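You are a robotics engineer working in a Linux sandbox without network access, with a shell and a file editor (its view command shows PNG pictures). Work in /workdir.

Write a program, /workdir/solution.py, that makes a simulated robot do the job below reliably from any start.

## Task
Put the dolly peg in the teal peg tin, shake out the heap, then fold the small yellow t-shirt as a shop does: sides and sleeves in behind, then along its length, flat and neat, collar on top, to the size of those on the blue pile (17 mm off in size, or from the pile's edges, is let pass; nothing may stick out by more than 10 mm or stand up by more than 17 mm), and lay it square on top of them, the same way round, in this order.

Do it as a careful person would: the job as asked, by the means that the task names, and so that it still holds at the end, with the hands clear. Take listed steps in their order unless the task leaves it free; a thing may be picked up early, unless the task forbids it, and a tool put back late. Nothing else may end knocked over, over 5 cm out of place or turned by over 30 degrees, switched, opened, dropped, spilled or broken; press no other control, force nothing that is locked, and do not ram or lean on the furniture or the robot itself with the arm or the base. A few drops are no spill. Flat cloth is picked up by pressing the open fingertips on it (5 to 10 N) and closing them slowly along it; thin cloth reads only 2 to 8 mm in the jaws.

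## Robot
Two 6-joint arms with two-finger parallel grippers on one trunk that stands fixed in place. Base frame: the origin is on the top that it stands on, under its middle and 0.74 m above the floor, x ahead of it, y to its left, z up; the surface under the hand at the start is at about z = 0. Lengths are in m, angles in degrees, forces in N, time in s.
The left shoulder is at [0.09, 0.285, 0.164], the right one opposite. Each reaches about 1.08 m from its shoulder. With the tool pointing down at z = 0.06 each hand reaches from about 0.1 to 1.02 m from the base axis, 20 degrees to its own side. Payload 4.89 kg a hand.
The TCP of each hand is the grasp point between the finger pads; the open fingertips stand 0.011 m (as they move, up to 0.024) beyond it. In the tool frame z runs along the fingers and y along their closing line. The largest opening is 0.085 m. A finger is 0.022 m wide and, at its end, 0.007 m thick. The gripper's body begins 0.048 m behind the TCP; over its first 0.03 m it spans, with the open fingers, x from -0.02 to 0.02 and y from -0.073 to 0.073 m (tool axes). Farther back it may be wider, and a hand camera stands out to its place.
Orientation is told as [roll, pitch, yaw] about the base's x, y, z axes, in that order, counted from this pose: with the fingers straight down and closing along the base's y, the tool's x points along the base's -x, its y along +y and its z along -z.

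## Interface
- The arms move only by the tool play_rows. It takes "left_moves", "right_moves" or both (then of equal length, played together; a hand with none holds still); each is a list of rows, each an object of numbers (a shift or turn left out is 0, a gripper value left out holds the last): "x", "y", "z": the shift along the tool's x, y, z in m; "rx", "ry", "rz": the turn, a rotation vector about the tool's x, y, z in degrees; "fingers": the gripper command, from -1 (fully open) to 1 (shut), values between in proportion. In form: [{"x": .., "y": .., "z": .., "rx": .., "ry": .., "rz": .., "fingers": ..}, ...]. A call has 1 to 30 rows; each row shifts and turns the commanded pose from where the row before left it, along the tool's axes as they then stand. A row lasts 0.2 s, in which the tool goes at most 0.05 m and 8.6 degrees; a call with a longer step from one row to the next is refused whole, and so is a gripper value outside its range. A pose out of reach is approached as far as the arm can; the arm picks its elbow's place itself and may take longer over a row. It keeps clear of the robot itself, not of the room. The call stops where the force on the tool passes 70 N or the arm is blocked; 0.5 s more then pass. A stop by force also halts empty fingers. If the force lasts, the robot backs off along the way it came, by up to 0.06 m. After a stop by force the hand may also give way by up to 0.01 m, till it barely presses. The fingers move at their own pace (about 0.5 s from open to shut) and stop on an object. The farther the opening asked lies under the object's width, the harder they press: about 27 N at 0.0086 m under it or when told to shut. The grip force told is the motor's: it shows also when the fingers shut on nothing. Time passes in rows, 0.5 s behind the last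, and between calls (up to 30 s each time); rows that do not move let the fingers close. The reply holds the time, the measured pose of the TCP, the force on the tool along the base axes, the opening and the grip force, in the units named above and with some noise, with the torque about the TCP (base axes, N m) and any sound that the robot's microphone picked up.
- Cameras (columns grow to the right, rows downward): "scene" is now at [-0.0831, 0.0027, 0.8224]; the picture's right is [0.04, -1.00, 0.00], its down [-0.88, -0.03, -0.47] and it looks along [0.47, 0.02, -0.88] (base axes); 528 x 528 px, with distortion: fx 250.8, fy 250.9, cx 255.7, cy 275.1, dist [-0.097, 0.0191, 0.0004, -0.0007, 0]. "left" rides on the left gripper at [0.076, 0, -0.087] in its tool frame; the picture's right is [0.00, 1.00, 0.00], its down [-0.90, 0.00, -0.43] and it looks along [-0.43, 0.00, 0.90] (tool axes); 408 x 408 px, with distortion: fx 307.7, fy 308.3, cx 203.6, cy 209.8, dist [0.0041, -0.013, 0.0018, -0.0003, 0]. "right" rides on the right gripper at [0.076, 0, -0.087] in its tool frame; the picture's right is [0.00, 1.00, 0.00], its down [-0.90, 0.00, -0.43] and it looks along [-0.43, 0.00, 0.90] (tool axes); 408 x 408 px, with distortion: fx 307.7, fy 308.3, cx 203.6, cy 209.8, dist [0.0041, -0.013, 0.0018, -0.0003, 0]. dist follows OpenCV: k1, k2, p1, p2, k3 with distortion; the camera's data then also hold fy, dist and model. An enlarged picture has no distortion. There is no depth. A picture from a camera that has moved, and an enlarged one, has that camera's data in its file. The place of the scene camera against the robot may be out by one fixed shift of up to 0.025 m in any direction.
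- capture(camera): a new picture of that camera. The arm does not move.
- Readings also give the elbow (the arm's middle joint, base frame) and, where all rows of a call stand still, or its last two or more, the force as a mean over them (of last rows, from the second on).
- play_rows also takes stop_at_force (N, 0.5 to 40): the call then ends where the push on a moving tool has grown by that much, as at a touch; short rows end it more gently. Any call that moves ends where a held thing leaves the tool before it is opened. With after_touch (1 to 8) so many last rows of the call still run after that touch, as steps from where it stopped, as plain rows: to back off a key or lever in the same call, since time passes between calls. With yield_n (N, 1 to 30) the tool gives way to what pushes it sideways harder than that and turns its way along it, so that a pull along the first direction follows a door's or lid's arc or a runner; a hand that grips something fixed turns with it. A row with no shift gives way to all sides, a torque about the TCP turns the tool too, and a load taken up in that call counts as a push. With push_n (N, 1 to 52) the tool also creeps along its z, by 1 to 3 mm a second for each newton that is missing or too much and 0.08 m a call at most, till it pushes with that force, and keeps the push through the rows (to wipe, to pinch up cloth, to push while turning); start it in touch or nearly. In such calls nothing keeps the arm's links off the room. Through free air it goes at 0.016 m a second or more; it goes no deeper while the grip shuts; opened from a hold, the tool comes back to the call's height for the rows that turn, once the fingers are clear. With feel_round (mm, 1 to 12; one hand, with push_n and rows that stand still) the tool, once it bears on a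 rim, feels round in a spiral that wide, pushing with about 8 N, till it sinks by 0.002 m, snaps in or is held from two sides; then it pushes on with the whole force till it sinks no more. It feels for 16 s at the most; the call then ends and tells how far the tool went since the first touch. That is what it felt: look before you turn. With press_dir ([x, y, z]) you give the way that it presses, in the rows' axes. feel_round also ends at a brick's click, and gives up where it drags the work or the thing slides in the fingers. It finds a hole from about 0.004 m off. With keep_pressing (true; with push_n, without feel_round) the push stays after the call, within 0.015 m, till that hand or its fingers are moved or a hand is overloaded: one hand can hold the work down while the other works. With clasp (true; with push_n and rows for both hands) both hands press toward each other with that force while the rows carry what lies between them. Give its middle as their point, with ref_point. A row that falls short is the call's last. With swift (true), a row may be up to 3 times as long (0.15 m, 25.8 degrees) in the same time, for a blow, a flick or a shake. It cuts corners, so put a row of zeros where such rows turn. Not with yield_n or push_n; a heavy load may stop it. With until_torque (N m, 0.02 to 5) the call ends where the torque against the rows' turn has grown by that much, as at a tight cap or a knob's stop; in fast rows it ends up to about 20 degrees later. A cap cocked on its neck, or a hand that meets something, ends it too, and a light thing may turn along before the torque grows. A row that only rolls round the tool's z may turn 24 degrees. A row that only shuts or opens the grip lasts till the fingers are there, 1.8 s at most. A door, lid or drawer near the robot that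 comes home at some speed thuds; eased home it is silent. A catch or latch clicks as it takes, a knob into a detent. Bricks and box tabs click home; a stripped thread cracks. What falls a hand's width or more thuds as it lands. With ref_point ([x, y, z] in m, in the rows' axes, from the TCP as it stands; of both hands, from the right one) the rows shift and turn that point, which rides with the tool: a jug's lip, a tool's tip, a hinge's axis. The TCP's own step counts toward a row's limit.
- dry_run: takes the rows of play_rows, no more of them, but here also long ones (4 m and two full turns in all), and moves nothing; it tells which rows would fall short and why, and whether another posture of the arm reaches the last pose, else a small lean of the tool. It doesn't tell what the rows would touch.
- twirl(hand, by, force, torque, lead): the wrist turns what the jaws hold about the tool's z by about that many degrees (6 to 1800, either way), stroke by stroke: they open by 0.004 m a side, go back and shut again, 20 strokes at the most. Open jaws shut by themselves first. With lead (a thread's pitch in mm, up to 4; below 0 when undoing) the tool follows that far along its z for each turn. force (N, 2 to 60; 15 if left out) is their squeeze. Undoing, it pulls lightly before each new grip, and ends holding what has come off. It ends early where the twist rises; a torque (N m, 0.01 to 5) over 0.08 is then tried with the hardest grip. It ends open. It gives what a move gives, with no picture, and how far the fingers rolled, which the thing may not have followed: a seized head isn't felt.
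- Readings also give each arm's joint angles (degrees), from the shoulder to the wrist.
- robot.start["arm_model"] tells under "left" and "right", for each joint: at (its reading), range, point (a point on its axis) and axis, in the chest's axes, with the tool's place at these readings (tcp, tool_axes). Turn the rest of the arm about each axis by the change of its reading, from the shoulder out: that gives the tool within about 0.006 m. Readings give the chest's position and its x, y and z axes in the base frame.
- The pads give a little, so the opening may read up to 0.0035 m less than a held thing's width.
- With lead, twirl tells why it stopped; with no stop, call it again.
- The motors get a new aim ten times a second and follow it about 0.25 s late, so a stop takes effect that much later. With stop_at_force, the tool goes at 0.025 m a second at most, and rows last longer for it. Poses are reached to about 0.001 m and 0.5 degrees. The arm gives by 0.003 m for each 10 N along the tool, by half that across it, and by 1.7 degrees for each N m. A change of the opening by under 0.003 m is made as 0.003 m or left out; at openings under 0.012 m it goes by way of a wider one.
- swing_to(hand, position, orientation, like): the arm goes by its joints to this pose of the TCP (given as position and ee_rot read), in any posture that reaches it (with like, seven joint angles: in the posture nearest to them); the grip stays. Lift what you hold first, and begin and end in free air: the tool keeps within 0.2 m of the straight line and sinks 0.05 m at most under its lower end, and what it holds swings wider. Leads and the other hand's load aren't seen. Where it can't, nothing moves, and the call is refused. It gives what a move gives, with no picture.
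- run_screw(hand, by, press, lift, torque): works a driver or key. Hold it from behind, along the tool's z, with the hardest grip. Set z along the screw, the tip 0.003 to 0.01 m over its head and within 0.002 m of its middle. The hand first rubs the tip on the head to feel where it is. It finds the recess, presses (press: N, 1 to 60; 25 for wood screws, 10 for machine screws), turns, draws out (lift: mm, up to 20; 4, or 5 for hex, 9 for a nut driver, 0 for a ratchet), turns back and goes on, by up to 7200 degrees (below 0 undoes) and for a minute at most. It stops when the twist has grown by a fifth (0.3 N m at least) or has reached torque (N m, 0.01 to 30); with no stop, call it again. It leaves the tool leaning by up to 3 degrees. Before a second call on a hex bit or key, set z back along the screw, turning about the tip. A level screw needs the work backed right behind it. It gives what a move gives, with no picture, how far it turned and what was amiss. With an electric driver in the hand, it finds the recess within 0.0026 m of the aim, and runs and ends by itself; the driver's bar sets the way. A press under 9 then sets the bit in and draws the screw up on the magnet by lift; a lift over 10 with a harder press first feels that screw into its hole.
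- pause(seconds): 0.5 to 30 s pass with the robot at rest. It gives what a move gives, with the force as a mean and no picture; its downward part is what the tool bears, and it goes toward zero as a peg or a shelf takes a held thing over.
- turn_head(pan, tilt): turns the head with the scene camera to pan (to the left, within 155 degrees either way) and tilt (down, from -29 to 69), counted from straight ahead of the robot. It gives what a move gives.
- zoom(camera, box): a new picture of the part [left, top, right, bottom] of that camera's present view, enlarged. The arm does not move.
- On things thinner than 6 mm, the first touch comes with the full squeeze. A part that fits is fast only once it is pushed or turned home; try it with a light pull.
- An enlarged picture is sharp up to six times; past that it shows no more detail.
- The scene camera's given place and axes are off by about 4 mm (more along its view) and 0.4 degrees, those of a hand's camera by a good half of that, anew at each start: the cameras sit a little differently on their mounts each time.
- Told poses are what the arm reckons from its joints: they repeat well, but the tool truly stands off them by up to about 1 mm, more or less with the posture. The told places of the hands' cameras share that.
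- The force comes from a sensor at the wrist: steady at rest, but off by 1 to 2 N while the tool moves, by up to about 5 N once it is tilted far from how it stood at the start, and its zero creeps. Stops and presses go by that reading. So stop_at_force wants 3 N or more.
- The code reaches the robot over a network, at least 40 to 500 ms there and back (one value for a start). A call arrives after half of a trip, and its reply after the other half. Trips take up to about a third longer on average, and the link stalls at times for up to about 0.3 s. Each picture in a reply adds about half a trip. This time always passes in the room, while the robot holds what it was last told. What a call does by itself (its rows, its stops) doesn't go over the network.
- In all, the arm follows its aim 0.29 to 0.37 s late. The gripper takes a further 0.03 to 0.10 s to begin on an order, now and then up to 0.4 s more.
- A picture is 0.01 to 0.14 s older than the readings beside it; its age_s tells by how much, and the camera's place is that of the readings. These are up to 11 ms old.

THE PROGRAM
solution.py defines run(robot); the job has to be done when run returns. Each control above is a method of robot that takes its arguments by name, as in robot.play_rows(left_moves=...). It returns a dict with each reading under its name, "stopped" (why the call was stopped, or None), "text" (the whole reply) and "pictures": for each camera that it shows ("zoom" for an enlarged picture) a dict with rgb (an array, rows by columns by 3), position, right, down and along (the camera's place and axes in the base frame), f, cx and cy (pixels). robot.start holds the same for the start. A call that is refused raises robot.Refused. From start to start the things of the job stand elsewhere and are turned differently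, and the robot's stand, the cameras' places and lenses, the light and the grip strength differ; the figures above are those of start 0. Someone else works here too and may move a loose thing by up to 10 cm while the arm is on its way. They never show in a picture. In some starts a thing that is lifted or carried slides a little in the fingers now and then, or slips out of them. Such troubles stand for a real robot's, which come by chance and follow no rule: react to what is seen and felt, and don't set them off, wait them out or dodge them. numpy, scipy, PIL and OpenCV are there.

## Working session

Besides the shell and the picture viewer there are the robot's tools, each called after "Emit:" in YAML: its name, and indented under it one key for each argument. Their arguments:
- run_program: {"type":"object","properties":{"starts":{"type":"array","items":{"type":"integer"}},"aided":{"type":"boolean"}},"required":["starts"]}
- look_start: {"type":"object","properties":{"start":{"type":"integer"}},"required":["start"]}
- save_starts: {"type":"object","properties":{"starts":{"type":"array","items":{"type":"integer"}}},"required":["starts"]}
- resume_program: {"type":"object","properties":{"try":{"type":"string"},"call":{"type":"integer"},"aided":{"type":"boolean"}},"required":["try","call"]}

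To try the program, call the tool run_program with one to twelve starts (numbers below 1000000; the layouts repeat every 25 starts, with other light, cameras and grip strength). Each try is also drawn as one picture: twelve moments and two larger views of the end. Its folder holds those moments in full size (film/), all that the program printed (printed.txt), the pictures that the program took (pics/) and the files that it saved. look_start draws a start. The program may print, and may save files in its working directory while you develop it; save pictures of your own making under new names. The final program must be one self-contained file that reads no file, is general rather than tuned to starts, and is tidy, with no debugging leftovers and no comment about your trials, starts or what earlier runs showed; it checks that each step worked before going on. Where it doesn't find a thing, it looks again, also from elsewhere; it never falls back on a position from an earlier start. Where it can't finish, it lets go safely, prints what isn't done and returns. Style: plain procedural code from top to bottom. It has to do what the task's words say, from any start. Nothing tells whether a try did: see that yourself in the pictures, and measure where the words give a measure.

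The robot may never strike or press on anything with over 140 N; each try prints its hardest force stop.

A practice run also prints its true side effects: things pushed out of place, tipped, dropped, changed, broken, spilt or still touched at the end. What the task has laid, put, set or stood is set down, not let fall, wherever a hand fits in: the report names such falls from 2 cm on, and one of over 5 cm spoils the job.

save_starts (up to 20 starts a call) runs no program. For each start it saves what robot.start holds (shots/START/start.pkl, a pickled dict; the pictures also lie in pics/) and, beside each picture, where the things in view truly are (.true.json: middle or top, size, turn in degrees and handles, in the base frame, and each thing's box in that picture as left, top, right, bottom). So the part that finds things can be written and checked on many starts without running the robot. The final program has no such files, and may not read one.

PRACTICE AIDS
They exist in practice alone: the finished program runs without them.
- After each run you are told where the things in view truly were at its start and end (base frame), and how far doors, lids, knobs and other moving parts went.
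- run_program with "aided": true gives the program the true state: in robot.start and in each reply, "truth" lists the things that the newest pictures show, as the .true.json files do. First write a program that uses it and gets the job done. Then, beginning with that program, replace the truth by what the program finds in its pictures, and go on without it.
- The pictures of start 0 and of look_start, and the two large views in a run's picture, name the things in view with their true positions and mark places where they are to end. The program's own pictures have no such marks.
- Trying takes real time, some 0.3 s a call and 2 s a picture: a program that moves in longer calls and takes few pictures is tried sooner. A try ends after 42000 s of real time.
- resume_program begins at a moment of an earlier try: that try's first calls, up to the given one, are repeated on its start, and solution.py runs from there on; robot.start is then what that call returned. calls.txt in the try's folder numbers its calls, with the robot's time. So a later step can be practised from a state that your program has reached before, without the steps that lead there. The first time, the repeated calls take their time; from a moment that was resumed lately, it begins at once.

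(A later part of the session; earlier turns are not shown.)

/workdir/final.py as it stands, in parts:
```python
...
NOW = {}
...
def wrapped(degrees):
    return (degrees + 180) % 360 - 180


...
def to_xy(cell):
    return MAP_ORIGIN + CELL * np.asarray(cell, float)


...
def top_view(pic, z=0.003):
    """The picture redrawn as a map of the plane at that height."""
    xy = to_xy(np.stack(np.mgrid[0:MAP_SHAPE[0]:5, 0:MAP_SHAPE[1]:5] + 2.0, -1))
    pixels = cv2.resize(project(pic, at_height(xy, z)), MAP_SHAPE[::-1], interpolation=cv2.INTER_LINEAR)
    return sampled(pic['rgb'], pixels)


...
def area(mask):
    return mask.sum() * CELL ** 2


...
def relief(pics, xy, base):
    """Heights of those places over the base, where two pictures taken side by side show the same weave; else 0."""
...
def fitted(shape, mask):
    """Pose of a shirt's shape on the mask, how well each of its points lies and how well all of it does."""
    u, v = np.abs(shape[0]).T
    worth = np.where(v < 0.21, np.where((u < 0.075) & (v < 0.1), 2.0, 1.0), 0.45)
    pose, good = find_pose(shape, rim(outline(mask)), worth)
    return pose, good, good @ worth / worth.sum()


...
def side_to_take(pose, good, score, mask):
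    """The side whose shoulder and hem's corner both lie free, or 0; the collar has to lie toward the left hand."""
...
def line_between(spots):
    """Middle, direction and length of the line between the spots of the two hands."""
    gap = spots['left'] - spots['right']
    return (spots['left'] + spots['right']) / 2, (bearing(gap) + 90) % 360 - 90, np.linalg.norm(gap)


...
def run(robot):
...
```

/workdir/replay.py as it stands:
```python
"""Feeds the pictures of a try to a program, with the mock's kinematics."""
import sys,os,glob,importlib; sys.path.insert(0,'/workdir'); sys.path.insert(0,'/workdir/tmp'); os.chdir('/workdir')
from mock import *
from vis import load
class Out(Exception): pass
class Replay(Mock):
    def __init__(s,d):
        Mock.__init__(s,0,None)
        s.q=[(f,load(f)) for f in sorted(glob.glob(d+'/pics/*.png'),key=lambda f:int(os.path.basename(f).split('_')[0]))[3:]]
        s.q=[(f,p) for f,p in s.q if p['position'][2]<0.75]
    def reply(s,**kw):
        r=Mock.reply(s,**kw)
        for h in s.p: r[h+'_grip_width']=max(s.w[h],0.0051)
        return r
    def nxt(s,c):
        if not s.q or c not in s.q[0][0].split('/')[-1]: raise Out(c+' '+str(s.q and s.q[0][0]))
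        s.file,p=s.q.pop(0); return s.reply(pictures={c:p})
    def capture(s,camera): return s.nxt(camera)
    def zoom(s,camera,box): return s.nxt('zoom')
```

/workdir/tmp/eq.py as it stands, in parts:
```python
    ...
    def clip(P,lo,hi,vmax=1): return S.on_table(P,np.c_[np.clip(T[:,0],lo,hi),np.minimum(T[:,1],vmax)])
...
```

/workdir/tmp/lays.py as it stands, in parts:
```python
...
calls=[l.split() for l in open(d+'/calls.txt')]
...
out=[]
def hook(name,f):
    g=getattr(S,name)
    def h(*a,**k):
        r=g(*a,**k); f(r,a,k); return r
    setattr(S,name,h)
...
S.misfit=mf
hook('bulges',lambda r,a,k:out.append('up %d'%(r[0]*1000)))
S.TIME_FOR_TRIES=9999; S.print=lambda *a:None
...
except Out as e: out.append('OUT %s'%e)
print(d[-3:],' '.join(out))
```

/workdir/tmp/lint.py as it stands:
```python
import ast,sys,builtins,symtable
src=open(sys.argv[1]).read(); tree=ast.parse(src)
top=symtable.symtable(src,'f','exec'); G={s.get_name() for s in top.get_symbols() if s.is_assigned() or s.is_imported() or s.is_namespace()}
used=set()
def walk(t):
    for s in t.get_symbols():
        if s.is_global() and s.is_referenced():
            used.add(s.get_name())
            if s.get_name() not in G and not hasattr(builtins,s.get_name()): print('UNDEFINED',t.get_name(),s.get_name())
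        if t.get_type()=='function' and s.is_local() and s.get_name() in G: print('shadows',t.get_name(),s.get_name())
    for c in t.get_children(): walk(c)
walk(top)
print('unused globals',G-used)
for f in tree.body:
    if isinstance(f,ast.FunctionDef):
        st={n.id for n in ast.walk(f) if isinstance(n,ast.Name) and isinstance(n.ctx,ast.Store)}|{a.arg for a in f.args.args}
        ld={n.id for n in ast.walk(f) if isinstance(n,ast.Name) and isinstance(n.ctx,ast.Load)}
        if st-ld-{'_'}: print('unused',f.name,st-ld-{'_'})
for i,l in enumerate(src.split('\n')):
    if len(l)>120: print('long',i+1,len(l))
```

View /workdir/tmp/a.png

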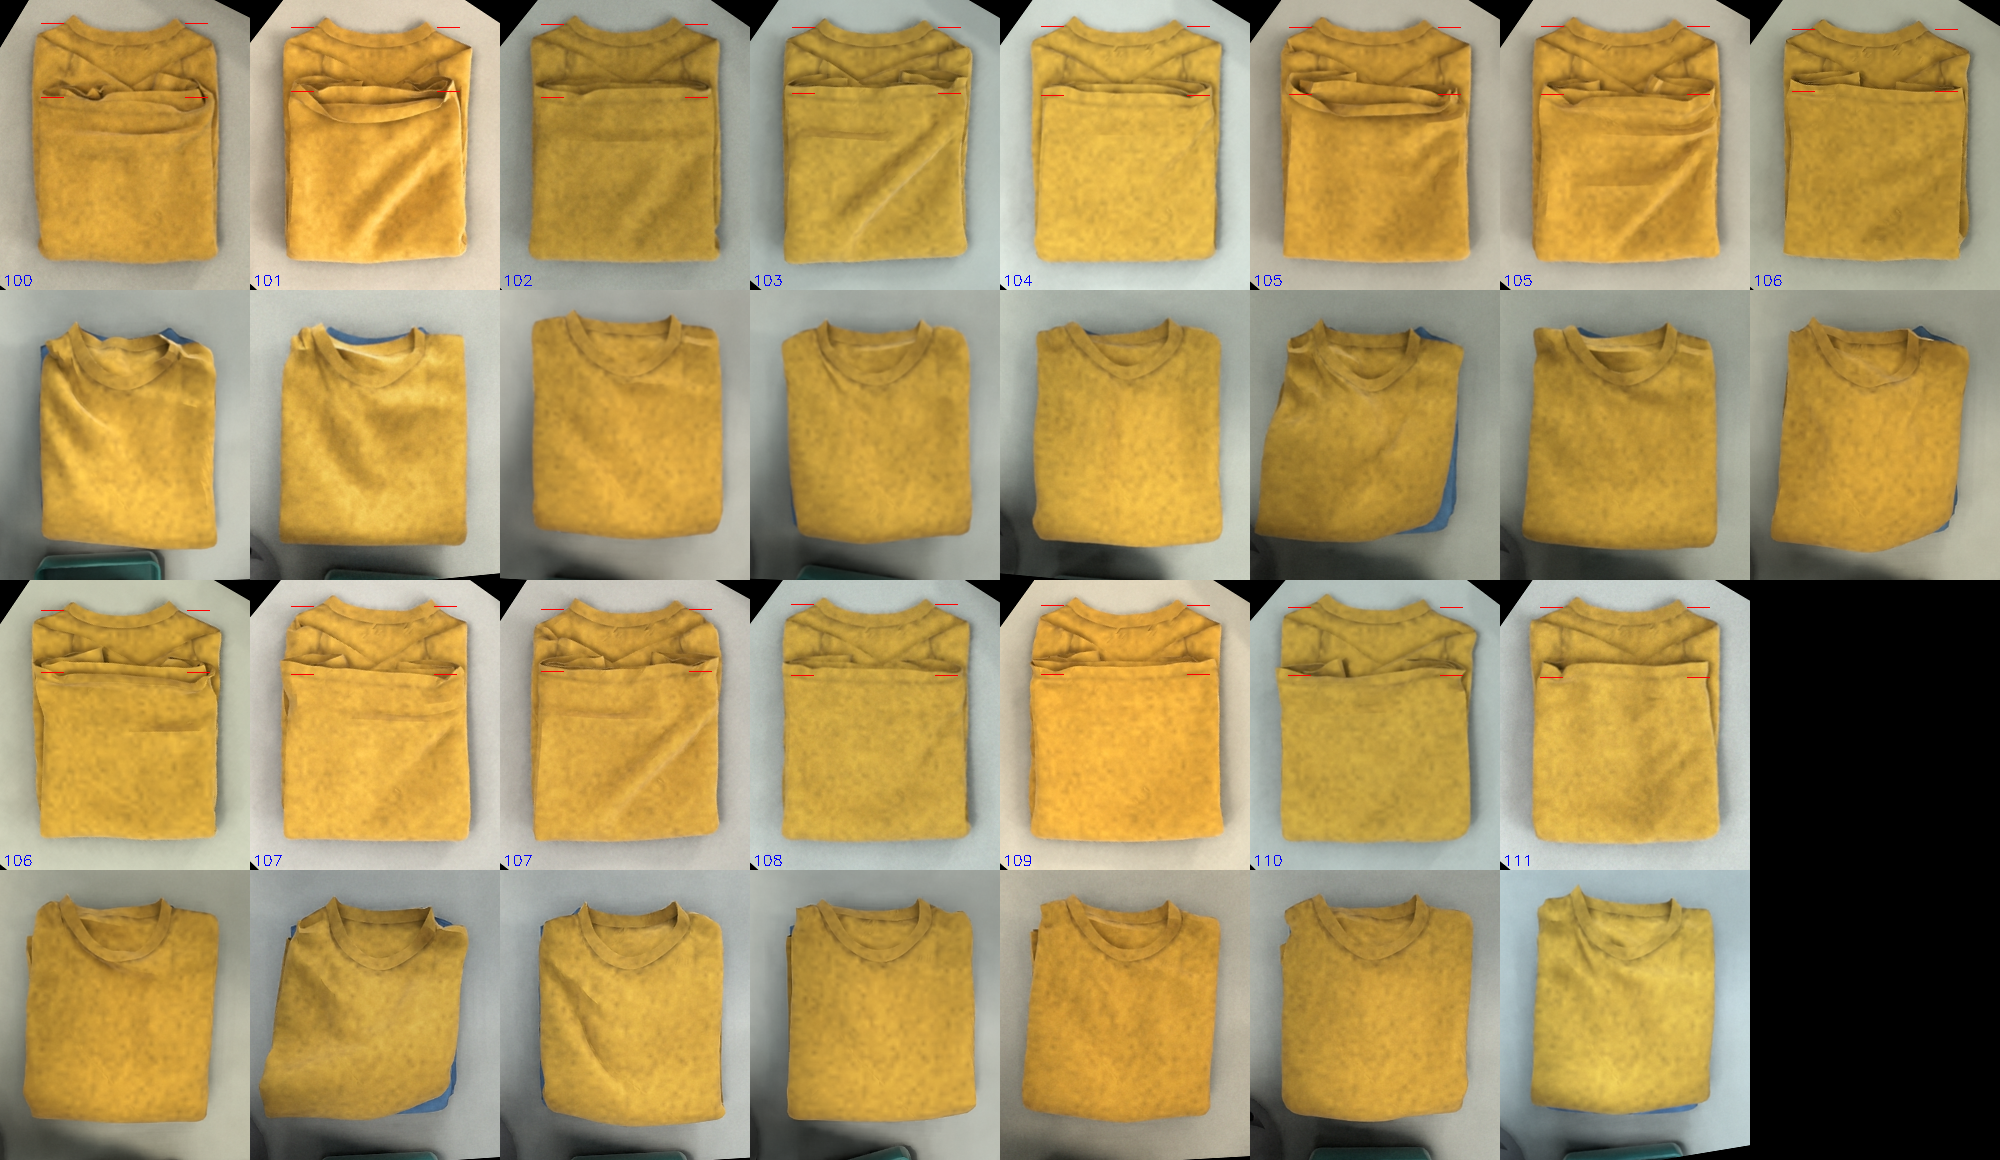

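```bash
cd /workdir && python3 - <<'EOF'
import glob,re,numpy as np
for d in sorted(glob.glob('runs/036_*')+glob.glob('runs/039_*')):
    L=open(d+'/log.txt').read().split('\n'); side=None; new=False
    for i,l in enumerate(L):
        if l.startswith('== first'): side=l.split()[2]
        if l.startswith('across'): ac=l[l.index('level'):]; new=True
        if l.startswith('cost'): cost=l
        if l.startswith('GRIP'): g=re.findall(r', ([\d.]+)\)[,\]]',l)
        if l.startswith('PROFILE end') and new:
            new=False; l=l+(L[i+1] if 'hi' not in l or l.count('[')>l.count(']') else '')
            lo,hi=[np.array([float(x) for x in re.search(k+r' \[([^\]]*)\]',l)[1].split()]) for k in ('lo','hi')]
            print(d[5:],side,ac,cost[cost.index('lean'):],g,'mid',((lo+hi)/2)[:5],'w',(hi-lo)[:5],l[l.rindex('v'):])
EOF
cat > tmp/abs.py <<'EOF'
s=open('/workdir/tmp/lays.py').read()
s=s.replace("hook('bulges',lambda r,a,k:out.append('up %d'%(r[0]*1000)))","""
def bl(r,a,k):
    pics,mask=a; box=S.ndimage.find_objects(mask.astype(int))[0]; xy=S.to_xy(np.stack(np.mgrid[box],-1))
    h=np.where(S.ndimage.binary_erosion(mask,iterations=4)[box],S.relief(pics,xy,S.PILE_TOP),0)
    out.append('MED %d up %d top %d valid %.2f'%(np.median(h[h>0])*1000,r[0]*1000,np.median(h[h>0])*1000+r[0]*1000,(h>0).sum()/mask.sum()))
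    cv2.imwrite('tmp/H_%s.png'%d[-3:],cv2.resize(cv2.applyColorMap(np.clip(h/0.045*255,0,255).astype('u1'),cv2.COLORMAP_JET)[::-1,::-1],(260,310)))
hook('bulges',bl)""")
exec(s)
EOF
for d in runs/047_*; do (python3 tmp/abs.py $d 2>&1 | grep -v '^!!' > tmp/l_${d: -3}.txt) & done; wait; for f in tmp/l_1*.txt; do echo $f $(grep -o 'MED.*valid....' $f | tr '\n' '|'); done
```

```text
tmp/l_100.txt MED 20 up 15 top 35 valid 0.8|MED 20 up 6 top 27 valid 0.8|
tmp/l_101.txt MED 23 up 8 top 31 valid 0.8|MED 21 up 6 top 28 valid 0.8|
tmp/l_102.txt MED 27 up 12 top 39 valid 0.8|MED 24 up 5 top 29 valid 0.8|
tmp/l_103.txt MED 25 up 14 top 39 valid 0.8|MED 23 up 7 top 30 valid 0.8|
tmp/l_104.txt MED 28 up 13 top 41 valid 0.7|MED 25 up 8 top 33 valid 0.7|
tmp/l_105.txt MED 23 up 13 top 36 valid 0.8|MED 21 up 5 top 27 valid 0.8|
tmp/l_106.txt MED 35 up 18 top 53 valid 0.8|MED 29 up 11 top 40 valid 0.8|MED 28 up 11 top 39 valid 0.8|MED 26 up 6 top 32 valid 0.8|
tmp/l_107.txt MED 28 up 9 top 37 valid 0.8|MED 24 up 8 top 32 valid 0.8|
tmp/l_108.txt MED 22 up 14 top 36 valid 0.8|MED 19 up 8 top 27 valid 0.8|
tmp/l_109.txt MED 22 up 15 top 37 valid 0.8|MED 20 up 6 top 27 valid 0.8|
tmp/l_110.txt MED 27 up 16 top 44 valid 0.8|MED 26 up 7 top 33 valid 0.8|
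tmp/l_111.txt MED 28 up 18 top 46 valid 0.8|MED 24 up 11 top 35 valid 0.8|Traceback (most recent call last):
  File "<stdin>", line 12, in <module>
NameError: name 'cost' is not defined
```

```bash
cd /workdir && python3 - <<'EOF'
import glob,re,numpy as np
for d in sorted(glob.glob('runs/036_*')+glob.glob('runs/039_*')):
    L=open(d+'/log.txt').read().split('\n'); side=None; new=False; cost='lean'
    for i,l in enumerate(L):
        if l.startswith('== first'): side=l.split()[2]
        if l.startswith('across'): ac=l[l.index('level'):]; new=True
        if l.startswith('cost'): cost=l
        if l.startswith('GRIP'): g=re.findall(r', ([\d.]+)\)[,\]]',l)
        if l.startswith('PROFILE end') and new:
            new=False
            lo,hi=[np.array([float(x) for x in re.search(k+r' \[([^\]]*)\]',l)[1].split()]) for k in ('lo','hi')]
            print(d[5:],side,ac,cost[cost.index('lean'):],g,'mid',((lo+hi)/2)[:5:2],'w',(hi-lo)[:5:2],l[l.rindex('v'):])
EOF
python3 tmp/tr.py 039 packet | cut -c1-200; sed -n '140,175p' runs/047_start107/calls.txt | tr '\n' ';'; sed -n '178,200p' runs/047_start105/calls.txt | tr '\n' ';'
```

```text
036_start12 -1 level 0.066 length 0.232 width 0.062 lean ['0.0068', '0.008'] mid [-0.5 -2.   1. ] w [183. 186. 192.] v 6.0 227.0
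036_start13 1 level 0.068 length 0.234 width 0.065 lean ['0.0087', '0.0096'] mid [ 5.   1.5 -2.5] w [182. 181. 189.] v 17.0 222.0
036_start15 -1 level 0.065 length 0.232 width 0.060 lean ['0.0063', '0.0053'] mid [-1.  -4.   2.5] w [156. 184. 197.] v 37.0 234.0
036_start16 -1 level 0.069 length 0.234 width 0.067 lean ['0.0072', '0.008'] mid [-2.5  3.5 12. ] w [175. 183. 188.] v 12.0 228.0
036_start17 1 level 0.067 length 0.233 width 0.064 lean ['0.0064', '0.0064'] mid [-1.   2.   4.5] w [174. 176. 183.] v 6.0 232.0
036_start19 -1 level 0.067 length 0.233 width 0.064 lean ['0.0081', '0.0085'] mid [-5.5 -1.  -0.5] w [183. 184. 183.] v 2.0 228.0
036_start21 1 level 0.065 length 0.232 width 0.061 lean ['0.0085', '0.0076'] mid [-1.5 -1.  -7.5] w [175. 176. 177.] v 4.0 224.0
036_start22 -1 level 0.069 length 0.234 width 0.067 lean ['0.0072', '0.0059'] mid [5.  3.  0.5] w [178. 182. 189.] v 3.0 226.0
036_start23 1 level 0.070 length 0.234 width 0.069 lean ['0.0084', '0.008'] mid [-3.5 -3.  -5.5] w [183. 180. 179.] v 3.0 227.0
039_start26 -1 level 0.072 length 0.228 width 0.062 lean [-31. -25.] ['0.0091', '0.0083'] mid [-3.5 -4.5 -7.5] w [181. 181. 187.] v 6.0 220.0
039_start27 1 level 0.066 length 0.232 width 0.062 lean [-35. -11.] ['0.0072', '0.008'] mid [-4.5 -3.5 -3. ] w [183. 185. 186.] v 2.0 227.0
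039_start28 -1 level 0.070 length 0.231 width 0.062 lean [-34. -20.] ['0.0084', '0.0076'] mid [-3.5 -3.5 -4. ] w [183. 185. 188.] v -4.0 225.0
039_start29 1 level 0.066 length 0.232 width 0.062 lean [-35. -27.] ['0.008', '0.0083'] mid [ 1.   1.5 -3. ] w [186. 187. 196.] v 3.0 225.0
039_start30 -1 level 0.066 length 0.232 width 0.063 lean [-33. -22.] ['0.0057', '0.0067'] mid [-5.5  2.   3.5] w [181. 186. 183.] v 5.0 221.0
039_start35 1 level 0.070 length 0.229 width 0.062 lean [-32. -30.] ['0.0071', '0.0076'] mid [ 2.  -1.5 -3.5] w [178. 177. 183.] v 16.0 217.0
039_start39 1 level 0.074 length 0.228 width 0.062 lean [-34.  -9.] ['0.0094', '0.0083'] mid [-3.5  0.   0. ] w [187. 186. 192.] v 9.0 231.0
039_start40 1 level 0.068 length 0.230 width 0.062 lean [-33. -21.] ['0.006', '0.0084'] mid [-6.  -1.5  1. ] w [186. 185. 186.] v 4.0 226.0
039_start43 1 level 0.069 length 0.229 width 0.062 lean [-32. -23.] ['0.008', '0.0087'] mid [-4.5 -3.  -2. ] w [179. 184. 186.] v 7.0 219.0
039_start49 1 level 0.067 length 0.231 width 0.062 lean [-35. -11.] ['0.0068', '0.0071'] mid [-2.  -1.5  0. ] w [180. 185. 188.] v 8.0 229.0
26 packet neck [1, 8, 2] corners [[-92, 27, 12], [91, 26, 7], [-96, 225, 12], [88, 216, 3]] hem [[-57, 48, 26], [29, 47, 21]] top 38 ctr [-6, 128, 13]
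27 packet neck [0, 8, 2] corners [[-90, 12, 2], [94, 17, 8], [-92, 226, 14], [89, 230, 16]] hem [[-33, 39, 10], [30, 47, 16]] top 35 ctr [0, 130, 11]
28 packet neck [1, 5, 2] corners [[-95, 19, 4], [89, 16, 4], [-87, 226, 22], [90, 225, 23]] hem [[-50, 50, 12], [31, 46, 26]] top 39 ctr [-2, 130, 12]
29 packet neck [-3, 11, 2] corners [[-96, 21, 12], [92, 20, 11], [-98, 219, 10], [93, 223, 23]] hem [[-30, 37, 9], [42, 49, 15]] top 37 ctr [-2, 131, 11]
30 packet neck [3, 8, 2] corners [[-90, 17, 12], [92, 17, 5], [-88, 230, 17], [85, 227, 12]] hem [[-29, 54, 22], [31, 41, 11]] top 35 ctr [2, 132, 11]
35 packet neck [-5, 10, 2] corners [[-85, 7, 4], [96, 30, 4], [-88, 220, 6], [92, 222, 28]] hem [[0, 49, 20], [48, 41, 12]] top 37 ctr [4, 128, 11]
39 packet neck [5, 10, 2] corners [[-90, 19, 7], [87, 25, 7], [-100, 220, 12], [95, 219, 28]] hem [[-24, 58, 20], [42, 49, 6]] top 49 ctr [4, 133, 13]
40 packet neck [1, 10, 2] corners [[-86, 13, 7], [93, 25, 6], [-95, 225, 9], [93, 230, 8]] hem [[-18, 42, 11], [40, 50, 9]] top 36 ctr [2, 132, 11]
43 packet neck [-7, 8, 2] corners [[-93, 14, 8], [90, 19, 6], [-91, 223, 21], [89, 227, 26]] hem [[-21, 44, 18], [46, 48, 17]] top 37 ctr [2, 130, 12]
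45 packet neck [0, 6, 2] corners [[-89, 14, 2], [89, 16, 8], [-91, 230, 18], [93, 226, 18]] hem [[-32, 54, 22], [27, 42, 12]] top 35 ctr [-1, 134, 11]
49 packet neck [-4, 7, 2] corners [[-89, 8, 9], [97, 26, 9], [-88, 222, 19], [94, 228, 24]] hem [[-21, 50, 15], [47, 44, 11]] top 38 ctr [2, 129, 12]
140 397.1 s play_rows;141 401.2 s play_rows;142 406.6 s play_rows;143 409.5 s play_rows;144 413.6 s play_rows;145 413.8 s capture;146 414.3 s zoom;147 416.4 s play_rows;148 416.6 s capture;149 417.1 s zoom;150 418.6 s pause;151 421.7 s play_rows;152 422.0 s capture;153 424.7 s play_rows;154 425.0 s capture;155 428.8 s play_rows;156 430.9 s play_rows;157 432.4 s play_rows;158 434.0 s play_rows;159 440.0 s play_rows;160 443.6 s play_rows;161 446.1 s play_rows;162 450.4 s play_rows;163 454.7 s play_rows;164 455.1 s capture;165 459.4 s play_rows;166 463.4 s play_rows;167 464.5 s play_rows;168 471.4 s play_rows;169 472.5 s play_rows;170 476.2 s play_rows;171 476.5 s capture;172 477.2 s dry_run;173 480.9 s play_rows;174 489.0 s play_rows;175 490.7 s play_rows;178 488.7 s play_rows;179 488.7 s capture;180 488.8 s zoom;181 490.5 s play_rows;182 490.5 s capture;183 490.6 s zoom;184 491.7 s pause;185 494.6 s play_rows;186 494.7 s capture;187 497.0 s play_rows;188 497.1 s capture;189 500.4 s play_rows;190 502.3 s play_rows;191 503.4 s play_rows;192 504.9 s play_rows;193 506.8 s play_rows;194 508.1 s play_rows;195 509.4 s play_rows;196 517.3 s play_rows;197 518.2 s play_rows;198 521.7 s play_rows;199 524.0 s play_rows;200 528.1 s play_rows;
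```

```bash
cd /workdir && cat > tmp/spr.py <<'EOF'
import sys; sys.path.insert(0,'/workdir')
from replay import *
import final as S, pickle
d=sys.argv[1]
M=Replay(d)
first=[i for i,(f,p) in enumerate(M.q) if 'left' in f][0]; M.q=M.q[first:]
S.put_peg_away=lambda r:None
out=[]; R=[]; cur={}
def hook(name,f):
    g=getattr(S,name)
    def h(*a,**k):
        r=g(*a,**k); f(r,a,k); return r
    setattr(S,name,h)
def sv(r,a,k):
    cur['pic'],cur['mask'],cur['file']=r[0],r[1],M.file
    if len(a)==1 and R and R[-1].get('after') is None and S.area(r[1])>0.02:
        pose,good,score=S.fitted(S.SHIRT,r[1]); R[-1].update(after=S.top_view(r[0]),amask=r[1],score=score,area=S.area(r[1]),side=S.side_to_take(pose,good,score,r[1]),pose=pose,good=good,file=M.file)
hook('survey',sv)
hook('shake_out',lambda r,a,k:cur.update(n=0))
def ho(r,a,k): cur['first']=(S.top_view(cur['pic']),a[1])
hook('hang_out',ho)
def to(r,a,k):
    if k.get('depth')==0.29:
        cur['n']+=1
        R.append(dict(d=d[5:],n=cur['n'],hung=k['holding'] is not None,span=S.line_between(a[1])[2],spots=a[1],before=S.top_view(cur['pic']),first=cur.pop('first',None)))
hook('trail_out',to)
S.TIME_FOR_TRIES=9999; S.print=lambda *a:None
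try: S.run(M)
except Out as e: pass
pickle.dump(R,open('tmp/spr_%s.pkl'%d[5:],'wb'))
print(d[5:],' | '.join('%d%s %.2f a%.3f s%.2f c%d%s'%(r['n'],'H' if r['hung'] else 'D',r['span'],r['area'],r['score'],S.wrapped(r['pose'][2]),' OK' if r['side'] else '') for r in R if 'area' in r))
EOF
ls -d runs/047_* runs/039_* runs/036_* | xargs -P 12 -I{} sh -c 'python3 tmp/spr.py {} 2>&1 | grep -v "^!!"' | sort | cut -c1-420
```

```text
036_start12 1H 0.36 a0.088 s0.52 c12 OK
036_start13 1H 0.40 a0.090 s0.66 c16 OK
036_start14 1H 0.27 a0.081 s0.33 c-116 | 2H 0.34 a0.091 s0.39 c-57 | 3H 0.45 a0.064 s0.34 c47 | 4H 0.30 a0.079 s0.29 c148 | 5H 0.43 a0.068 s0.40 c-141
036_start15 1H 0.39 a0.101 s0.36 c-34 | 2D 0.44 a0.103 s0.32 c-126 | 3H 0.46 a0.105 s0.67 c13 OK
036_start16 1H 0.39 a0.097 s0.64 c18 OK
036_start17 1H 0.38 a0.086 s0.55 c13 OK
036_start18 1H 0.37 a0.099 s0.37 c-31 | 2H 0.41 a0.077 s0.59 c11 OK
036_start19 1H 0.33 a0.080 s0.46 c-2 OK
036_start20 1H 0.28 a0.077 s0.29 c-115 | 2H 0.39 a0.058 s0.34 c60 | 3H 0.38 a0.088 s0.28 c136 | 4H 0.38 a0.082 s0.29 c-31 | 5H 0.38 a0.095 s0.60 c102 OK
036_start21 1H 0.30 a0.086 s0.36 c-63 | 2H 0.43 a0.094 s0.69 c99 OK
036_start22 1H 0.29 a0.071 s0.30 c-139 | 2H 0.39 a0.101 s0.63 c97 OK
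036_start23 1H 0.25 a0.070 s0.30 c27 | 2H 0.42 a0.097 s0.56 c93 OK
039_start25 1H 0.31 a0.085 s0.31 c-65 | 2D 0.40 a0.106 s0.45 c-49 | 3H 0.37 a0.079 s0.29 c7 | 4H 0.40 a0.051 s0.26 c44 | 5H 0.28 a0.071 s0.29 c-109 | 6H 0.40 a0.078 s0.44 c-25
039_start26 1H 0.33 a0.079 s0.53 c0 OK
039_start27 1H 0.39 a0.093 s0.65 c22 OK
039_start28 1H 0.35 a0.063 s0.29 c92 | 2H 0.37 a0.091 s0.58 c104 OK
039_start29 1H 0.31 a0.085 s0.33 c-66 | 2H 0.42 a0.102 s0.69 c101 OK
039_start30 1H 0.39 a0.099 s0.59 c15 OK
039_start35 1H 0.34 a0.052 s0.29 c122 | 2H 0.38 a0.078 s0.44 c110 OK
039_start39 1H 0.43 a0.101 s0.34 c-119 | 2H 0.34 a0.105 s0.59 c110 OK
039_start40 1H 0.42 a0.086 s0.66 c18 OK
039_start43 1H 0.36 a0.058 s0.31 c-5 | 2H 0.44 a0.095 s0.60 c97 OK
039_start45 1H 0.36 a0.088 s0.53 c8 OK
039_start49 1H 0.39 a0.096 s0.62 c16 OK
047_start100 1H 0.38 a0.085 s0.54 c13 OK
047_start101 1H 0.37 a0.046 s0.31 c-136 | 2H 0.33 a0.069 s0.31 c2 | 3H 0.44 a0.095 s0.59 c99 OK
047_start102 1H 0.34 a0.055 s0.32 c-152 | 2H 0.28 a0.073 s0.34 c-10 | 3H 0.40 a0.053 s0.32 c123 | 4H 0.37 a0.093 s0.58 c17 OK
047_start103 1H 0.33 a0.099 s0.60 c7 OK
047_start104 1H 0.37 a0.095 s0.65 c16 OK
047_start105 1H 0.29 a0.049 s0.24 c-104 | 2H 0.37 a0.051 s0.29 c50 | 3H 0.30 a0.073 s0.29 c95 | 4H 0.36 a0.076 s0.29 c101 | 5H 0.42 a0.092 s0.65 c14 OK | 1D 0.41 a0.085 s0.41 c173 | 2H 0.43 a0.071 s0.54 c109 OK
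047_start106 1H 0.35 a0.104 s0.35 c-34 | 2D 0.42 a0.102 s0.36 c-123 | 3H 0.43 a0.085 s0.59 c11 OK | 1H 0.42 a0.086 s0.63 c99 OK
047_start107 1H 0.35 a0.099 s0.32 c-121 | 2D 0.42 a0.100 s0.33 c-121 | 3H 0.43 a0.090 s0.62 c13 OK | 1H 0.38 a0.051 s0.25 c58 | 2H 0.27 a0.083 s0.28 c-26 | 3H 0.29 a0.079 s0.27 c1 | 4H 0.36 a0.055 s0.33 c107 | 5H 0.35 a0.082 s0.34 c88 | 6H 0.34 a0.071 s0.31 c87 | 7H 0.37 a0.081 s0.34 c78 | 8H 0.35 a0.093 s0.31 c-152 | 9H 0.39 a0.099 s0.62 c16 OK
047_start108 1H 0.35 a0.123 s0.34 c-124 | 2H 0.43 a0.087 s0.38 c-62 | 3H 0.42 a0.098 s0.58 c93 OK
047_start109 1H 0.30 a0.077 s0.27 c31 | 2H 0.42 a0.100 s0.72 c97 OK
047_start110 1H 0.38 a0.085 s0.46 c20 OK
047_start111 1H 0.32 a0.094 s0.32 c23 | 2D 0.42 a0.100 s0.32 c-33 | 3H 0.34 a0.101 s0.36 c-28 | 4H 0.36 a0.107 s0.65 c102 OK
```

```bash
cd /workdir && sed -n '122,142p' runs/047_start107/calls.txt | tr '\n' ';'; cat > tmp/args.py <<'EOF'
s=open('/workdir/tmp/lays.py').read()
s=s.replace("S.TIME_FOR_TRIES=9999","""
def wp(r,a,k): print('ARGS',[np.asarray(x).tolist() for x in a],{c:m.tolist() for c,m in S.NOW['mount'].items()})
hook('ways_to_pile',wp)
def ex2(r,a,k):
    if a[1] is S.SHIRT: print('OPEN area %.3f'%S.area(r[1]))
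hook('examine',ex2)
S.TIME_FOR_TRIES=9999""").replace("print(d[-3:],' '.join(out))","")
exec(s)
EOF
python3 tmp/args.py runs/047_start107 | grep ARGS | head -1 > tmp/args107.txt; cat tmp/args107.txt; ls -d runs/047_* | xargs -P 12 -I{} sh -c 'python3 tmp/args.py {} | grep OPEN' | tr '\n' ' '; python3 - <<'EOF'
import glob,re,pickle
for d in sorted(glob.glob('runs/036_*')+glob.glob('runs/039_*')):
    L=open(d+'/log.txt').read()
    print(max(map(float,re.findall(r"'lies_open': ([\d.]+)",L))),end=' ')
EOF
for d in runs/047_*; do python3 -c "
import os,sys,glob
d='$d'; f=[os.path.getmtime(x) for x in glob.glob(d+'/pics/*.png')]; t=float(open(d+'/calls.txt').read().split('\n')[-2].split()[1]); print(d[-3:],round(t),round((max(f)-min(f))/t,1),end=' | ')"; done
```

```text
122 353.4 s play_rows;123 358.3 s play_rows;124 358.6 s capture;125 359.0 s zoom;126 362.3 s play_rows;127 362.6 s capture;128 368.7 s play_rows;129 369.1 s capture;130 369.5 s zoom;131 375.6 s play_rows;132 375.9 s capture;133 376.3 s zoom;134 377.0 s dry_run;135 382.1 s play_rows;136 389.6 s play_rows;137 390.7 s play_rows;138 392.2 s play_rows;139 395.9 s play_rows;140 397.1 s play_rows;141 401.2 s play_rows;142 406.6 s play_rows;ARGS [[0.3150198072613209, 0.18696151371072672, 129.77508900322383], [0.33541535513383314, -0.20102917551399135, 3.759163628121115], [-0.07211309966410646, 0.07062802223831527], 0.06933717849524595, 0.23340109324284147, 0.06827334989869663] {'left': [[0.9999872496994281, 0.0009926071753396648, -0.004951279589083547], [-0.0009802511975649938, 0.9999964012565444, 0.002497314868011381], [0.0049537406233556, -0.002492429528749513, 0.9999846240062298]], 'right': [[0.9999978844074386, 0.00035148650361331563, -0.002026730836723224], [-0.0003353469213175458, 0.9999682767468552, 0.007958205976659518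], [0.0020294637442216054, -0.00795750948239172, 0.9999662790913243]]}
OPEN area 0.135 OPEN area 0.130 OPEN area 0.129 OPEN area 0.132 OPEN area 0.132 OPEN area 0.132 OPEN area 0.132 OPEN area 0.133 OPEN area 0.130 OPEN area 0.128 OPEN area 0.132 OPEN area 0.132 OPEN area 0.133 OPEN area 0.133 OPEN area 0.128 0.87 0.89 0.63 0.89 0.89 0.88 0.89 0.84 0.87 0.9 0.88 0.89 0.73 0.86 0.87 0.88 0.88 0.88 0.87 0.89 0.87 0.9 0.87 0.88 100 407 0.0 | 101 406 0.0 | 102 470 0.0 | 103 303 0.0 | 104 321 0.0 | 105 801 0.0 | 106 692 0.0 | 107 1122 0.0 | 108 433 0.0 | 109 365 0.0 | 110 304 0.0 | 111 453 0.0 | 
```

```bash
cd /workdir && python3 - <<'EOF'
import glob
for d in sorted(glob.glob('runs/047_*')):
    C=[l.split() for l in open(d+'/calls.txt')]; N=[c[3][:3] for c in C]; T=[float(c[1]) for c in C]
    for i in range(len(N)-7):
        if N[i:i+7]==['pla','cap','zoo','pla','cap','zoo','dry'] and N[i-1]=='cap':
            j=i+7
            while N[j]!='cap': j+=1
            print(d[-3:],'call',i+6,'t',T[i+5],[round(T[k]-T[k-1],1) for k in range(i+6,j)])
EOF
grep -h -A12 "^cost" runs/039_start30/log.txt | cut -c1-230 | head -14
```

```text
100 call 217 t 355.0 [0.7, 5.4, 4.0, 1.3, 4.3, 5.4, 3.2, 4.0]
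101 call 141 t 360.9 [0.4, 5.0, 3.5, 1.0, 4.1, 5.1, 2.6, 4.0]
102 call 154 t 411.2 [0.3, 5.9, 3.9, 1.0, 4.7, 5.1, 2.8, 3.7]
103 call 95 t 247.1 [0.6, 5.1, 3.6, 1.1, 4.3, 5.3, 2.9, 4.1]
104 call 108 t 265.8 [0.4, 5.1, 3.6, 1.0, 4.5, 5.2, 2.6, 4.0]
105 call 170 t 459.8 [0.3, 4.8, 6.7, 0.9, 4.4, 5.1, 2.8, 3.9]
105 call 290 t 745.0 [0.2, 4.9, 3.5, 1.1, 4.3, 5.1, 2.5, 3.9]
106 call 142 t 357.6 [0.3, 5.0, 7.3, 1.0, 3.9, 5.2, 2.5, 3.8]
106 call 268 t 637.9 [0.4, 5.0, 3.3, 1.0, 3.9, 5.2, 2.7, 3.8]
107 call 133 t 376.3 [0.7, 5.1, 7.5, 1.1, 1.5, 3.7, 1.2, 4.1, 5.4, 2.9, 4.1]
107 call 360 t 1067.1 [0.7, 5.3, 3.6, 1.2, 4.1, 5.3, 2.7, 3.9]
108 call 148 t 372.7 [0.7, 5.0, 7.7, 1.1, 4.3, 5.3, 2.9, 4.1]
109 call 132 t 313.1 [0.5, 5.0, 3.7, 1.0, 4.1, 5.2, 2.7, 3.9]
110 call 106 t 251.1 [0.3, 4.9, 3.5, 0.8, 5.0, 5.9, 2.5, 3.9]
111 call 159 t 396.9 [0.4, 5.0, 4.3, 1.0, 4.1, 3.2, 2.8, 2.7, 3.8]
cost 32.6 lean [-33. -22.]
  t=345.4 (91122) l [0.4128, 0.2207, 0.0353] [8, -6, -147] w=0.0632 F=[-0.1, -0.5, 2.8] r [0.2828, 0.1353, 0.0322] [-8, -6, 34] w=0.0640 F=[0.7, -0.2, 0.6]  hardest press of base, trunk or arm so far: 52 N
  t=349.1 (91321) l [0.4305, 0.194, 0.0321] [8, -6, -147] w=0.0057 F=[-0.7, 0.5, 6.1] r [0.3051, 0.1094, 0.0297] [-8, -6, 34] w=0.0071 F=[3.2, -1.0, 8.4]  hardest press of base, trunk or arm so far: 52 N
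  t=350.1 (91387) l [0.4296, 0.1964, 0.0339] [8, -6, -147] w=0.0057 F=[-0.6, -1.3, 2.5] r [0.3004, 0.1104, 0.0328] [-8, -6, 34] w=0.0067 F=[2.1, 0.3, 1.4]  hardest press of base, trunk or arm so far: 52 N
GRIP 0 0.0045 [('left', np.float64(0.063), 0.0057), ('right', np.float64(0.063), 0.0067)]
  t=354.4 (91600) l [0.3398, -0.1407, 0.2861] [-11, -22, -85] w=0.0053 F=[1.0, -2.5, 2.1] r [0.3457, -0.2956, 0.2857] [10, 9, 93] w=0.0063 F=[0.6, 1.3, 1.3]  hardest press of base, trunk or arm so far: 52 N
   TRUTH {'centre': [0.343, -0.225, 0.19], 'corners': [[0.322, -0.132, 0.279], [0.335, -0.316, 0.209], [0.388, -0.303, 0.124], [0.379, -0.142, 0.118]], 'top_z': 0.295, 'own_corners': [[0.344, -0.188, 0.294], [0.349, -0.25, 0.261],
  t=360.9 (91887) l [0.297, -0.1498, 0.0831] [-48, -4, -84] w=0.0053 F=[1.1, -4.1, 1.5] r [0.3011, -0.3058, 0.0819] [48, -4, 87] w=0.0063 F=[0.1, -0.9, 3.4]  hardest press of base, trunk or arm so far: 52 N
  t=363.7 (91992) l [0.3657, -0.1432, 0.1339] [-20, -6, -87] w=0.0244 F=[0.3, -1.6, 1.3] r [0.3708, -0.3055, 0.1352] [20, -5, 90] w=0.0244 F=[-0.2, -0.5, 0.2]  hardest press of base, trunk or arm so far: 52 N
  t=367.8 (92008) l [0.4217, 0.4799, 0.2715] [0, 0, 0] w=0.0853 F=[-0.5, -0.1, 0.8] r [0.2749, -0.2281, 0.3363] [0, 15, 0] w=0.0853 F=[0.3, -0.8, 0.0]  hardest press of base, trunk or arm so far: 52 N
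   TRUTH {'centre': [0.217, -0.228, 0.057], 'corners': [[0.127, -0.143, 0.052], [0.134, -0.32, 0.058], [0.323, -0.309, 0.061], [0.314, -0.135, 0.064]], 'top_z': 0.084, 'own_corners': [[0.319, -0.191, 0.05], [0.29, -0.253, 0.047], 
  t=370.4 (92019) l [0.4196, 0.4798, 0.2734] [0, 0, 0] w=0.0853 F=[-0.4, -0.1, 0.7] r [0.2756, -0.3286, 0.336] [0, 15, 0] w=0.0853 F=[0.2, 0.6, 0.7]  hardest press of base, trunk or arm so far: 52 N
   TRUTH {'centre': [0.217, -0.228, 0.057], 'corners': [[0.127, -0.143, 0.052], [0.134, -0.32, 0.058], [0.323, -0.309, 0.061], [0.314, -0.135, 0.064]], 'top_z': 0.084, 'own_corners': [[0.319, -0.191, 0.05], [0.29, -0.253, 0.047], 
```

```bash
cd /workdir && cmp final.py solution.py && cmp final.py old/final47.py && echo same && wc -l final.py && python3 tmp/lint.py final.py
```

```text
same
1387 final.py
unused globals {'run'}
```

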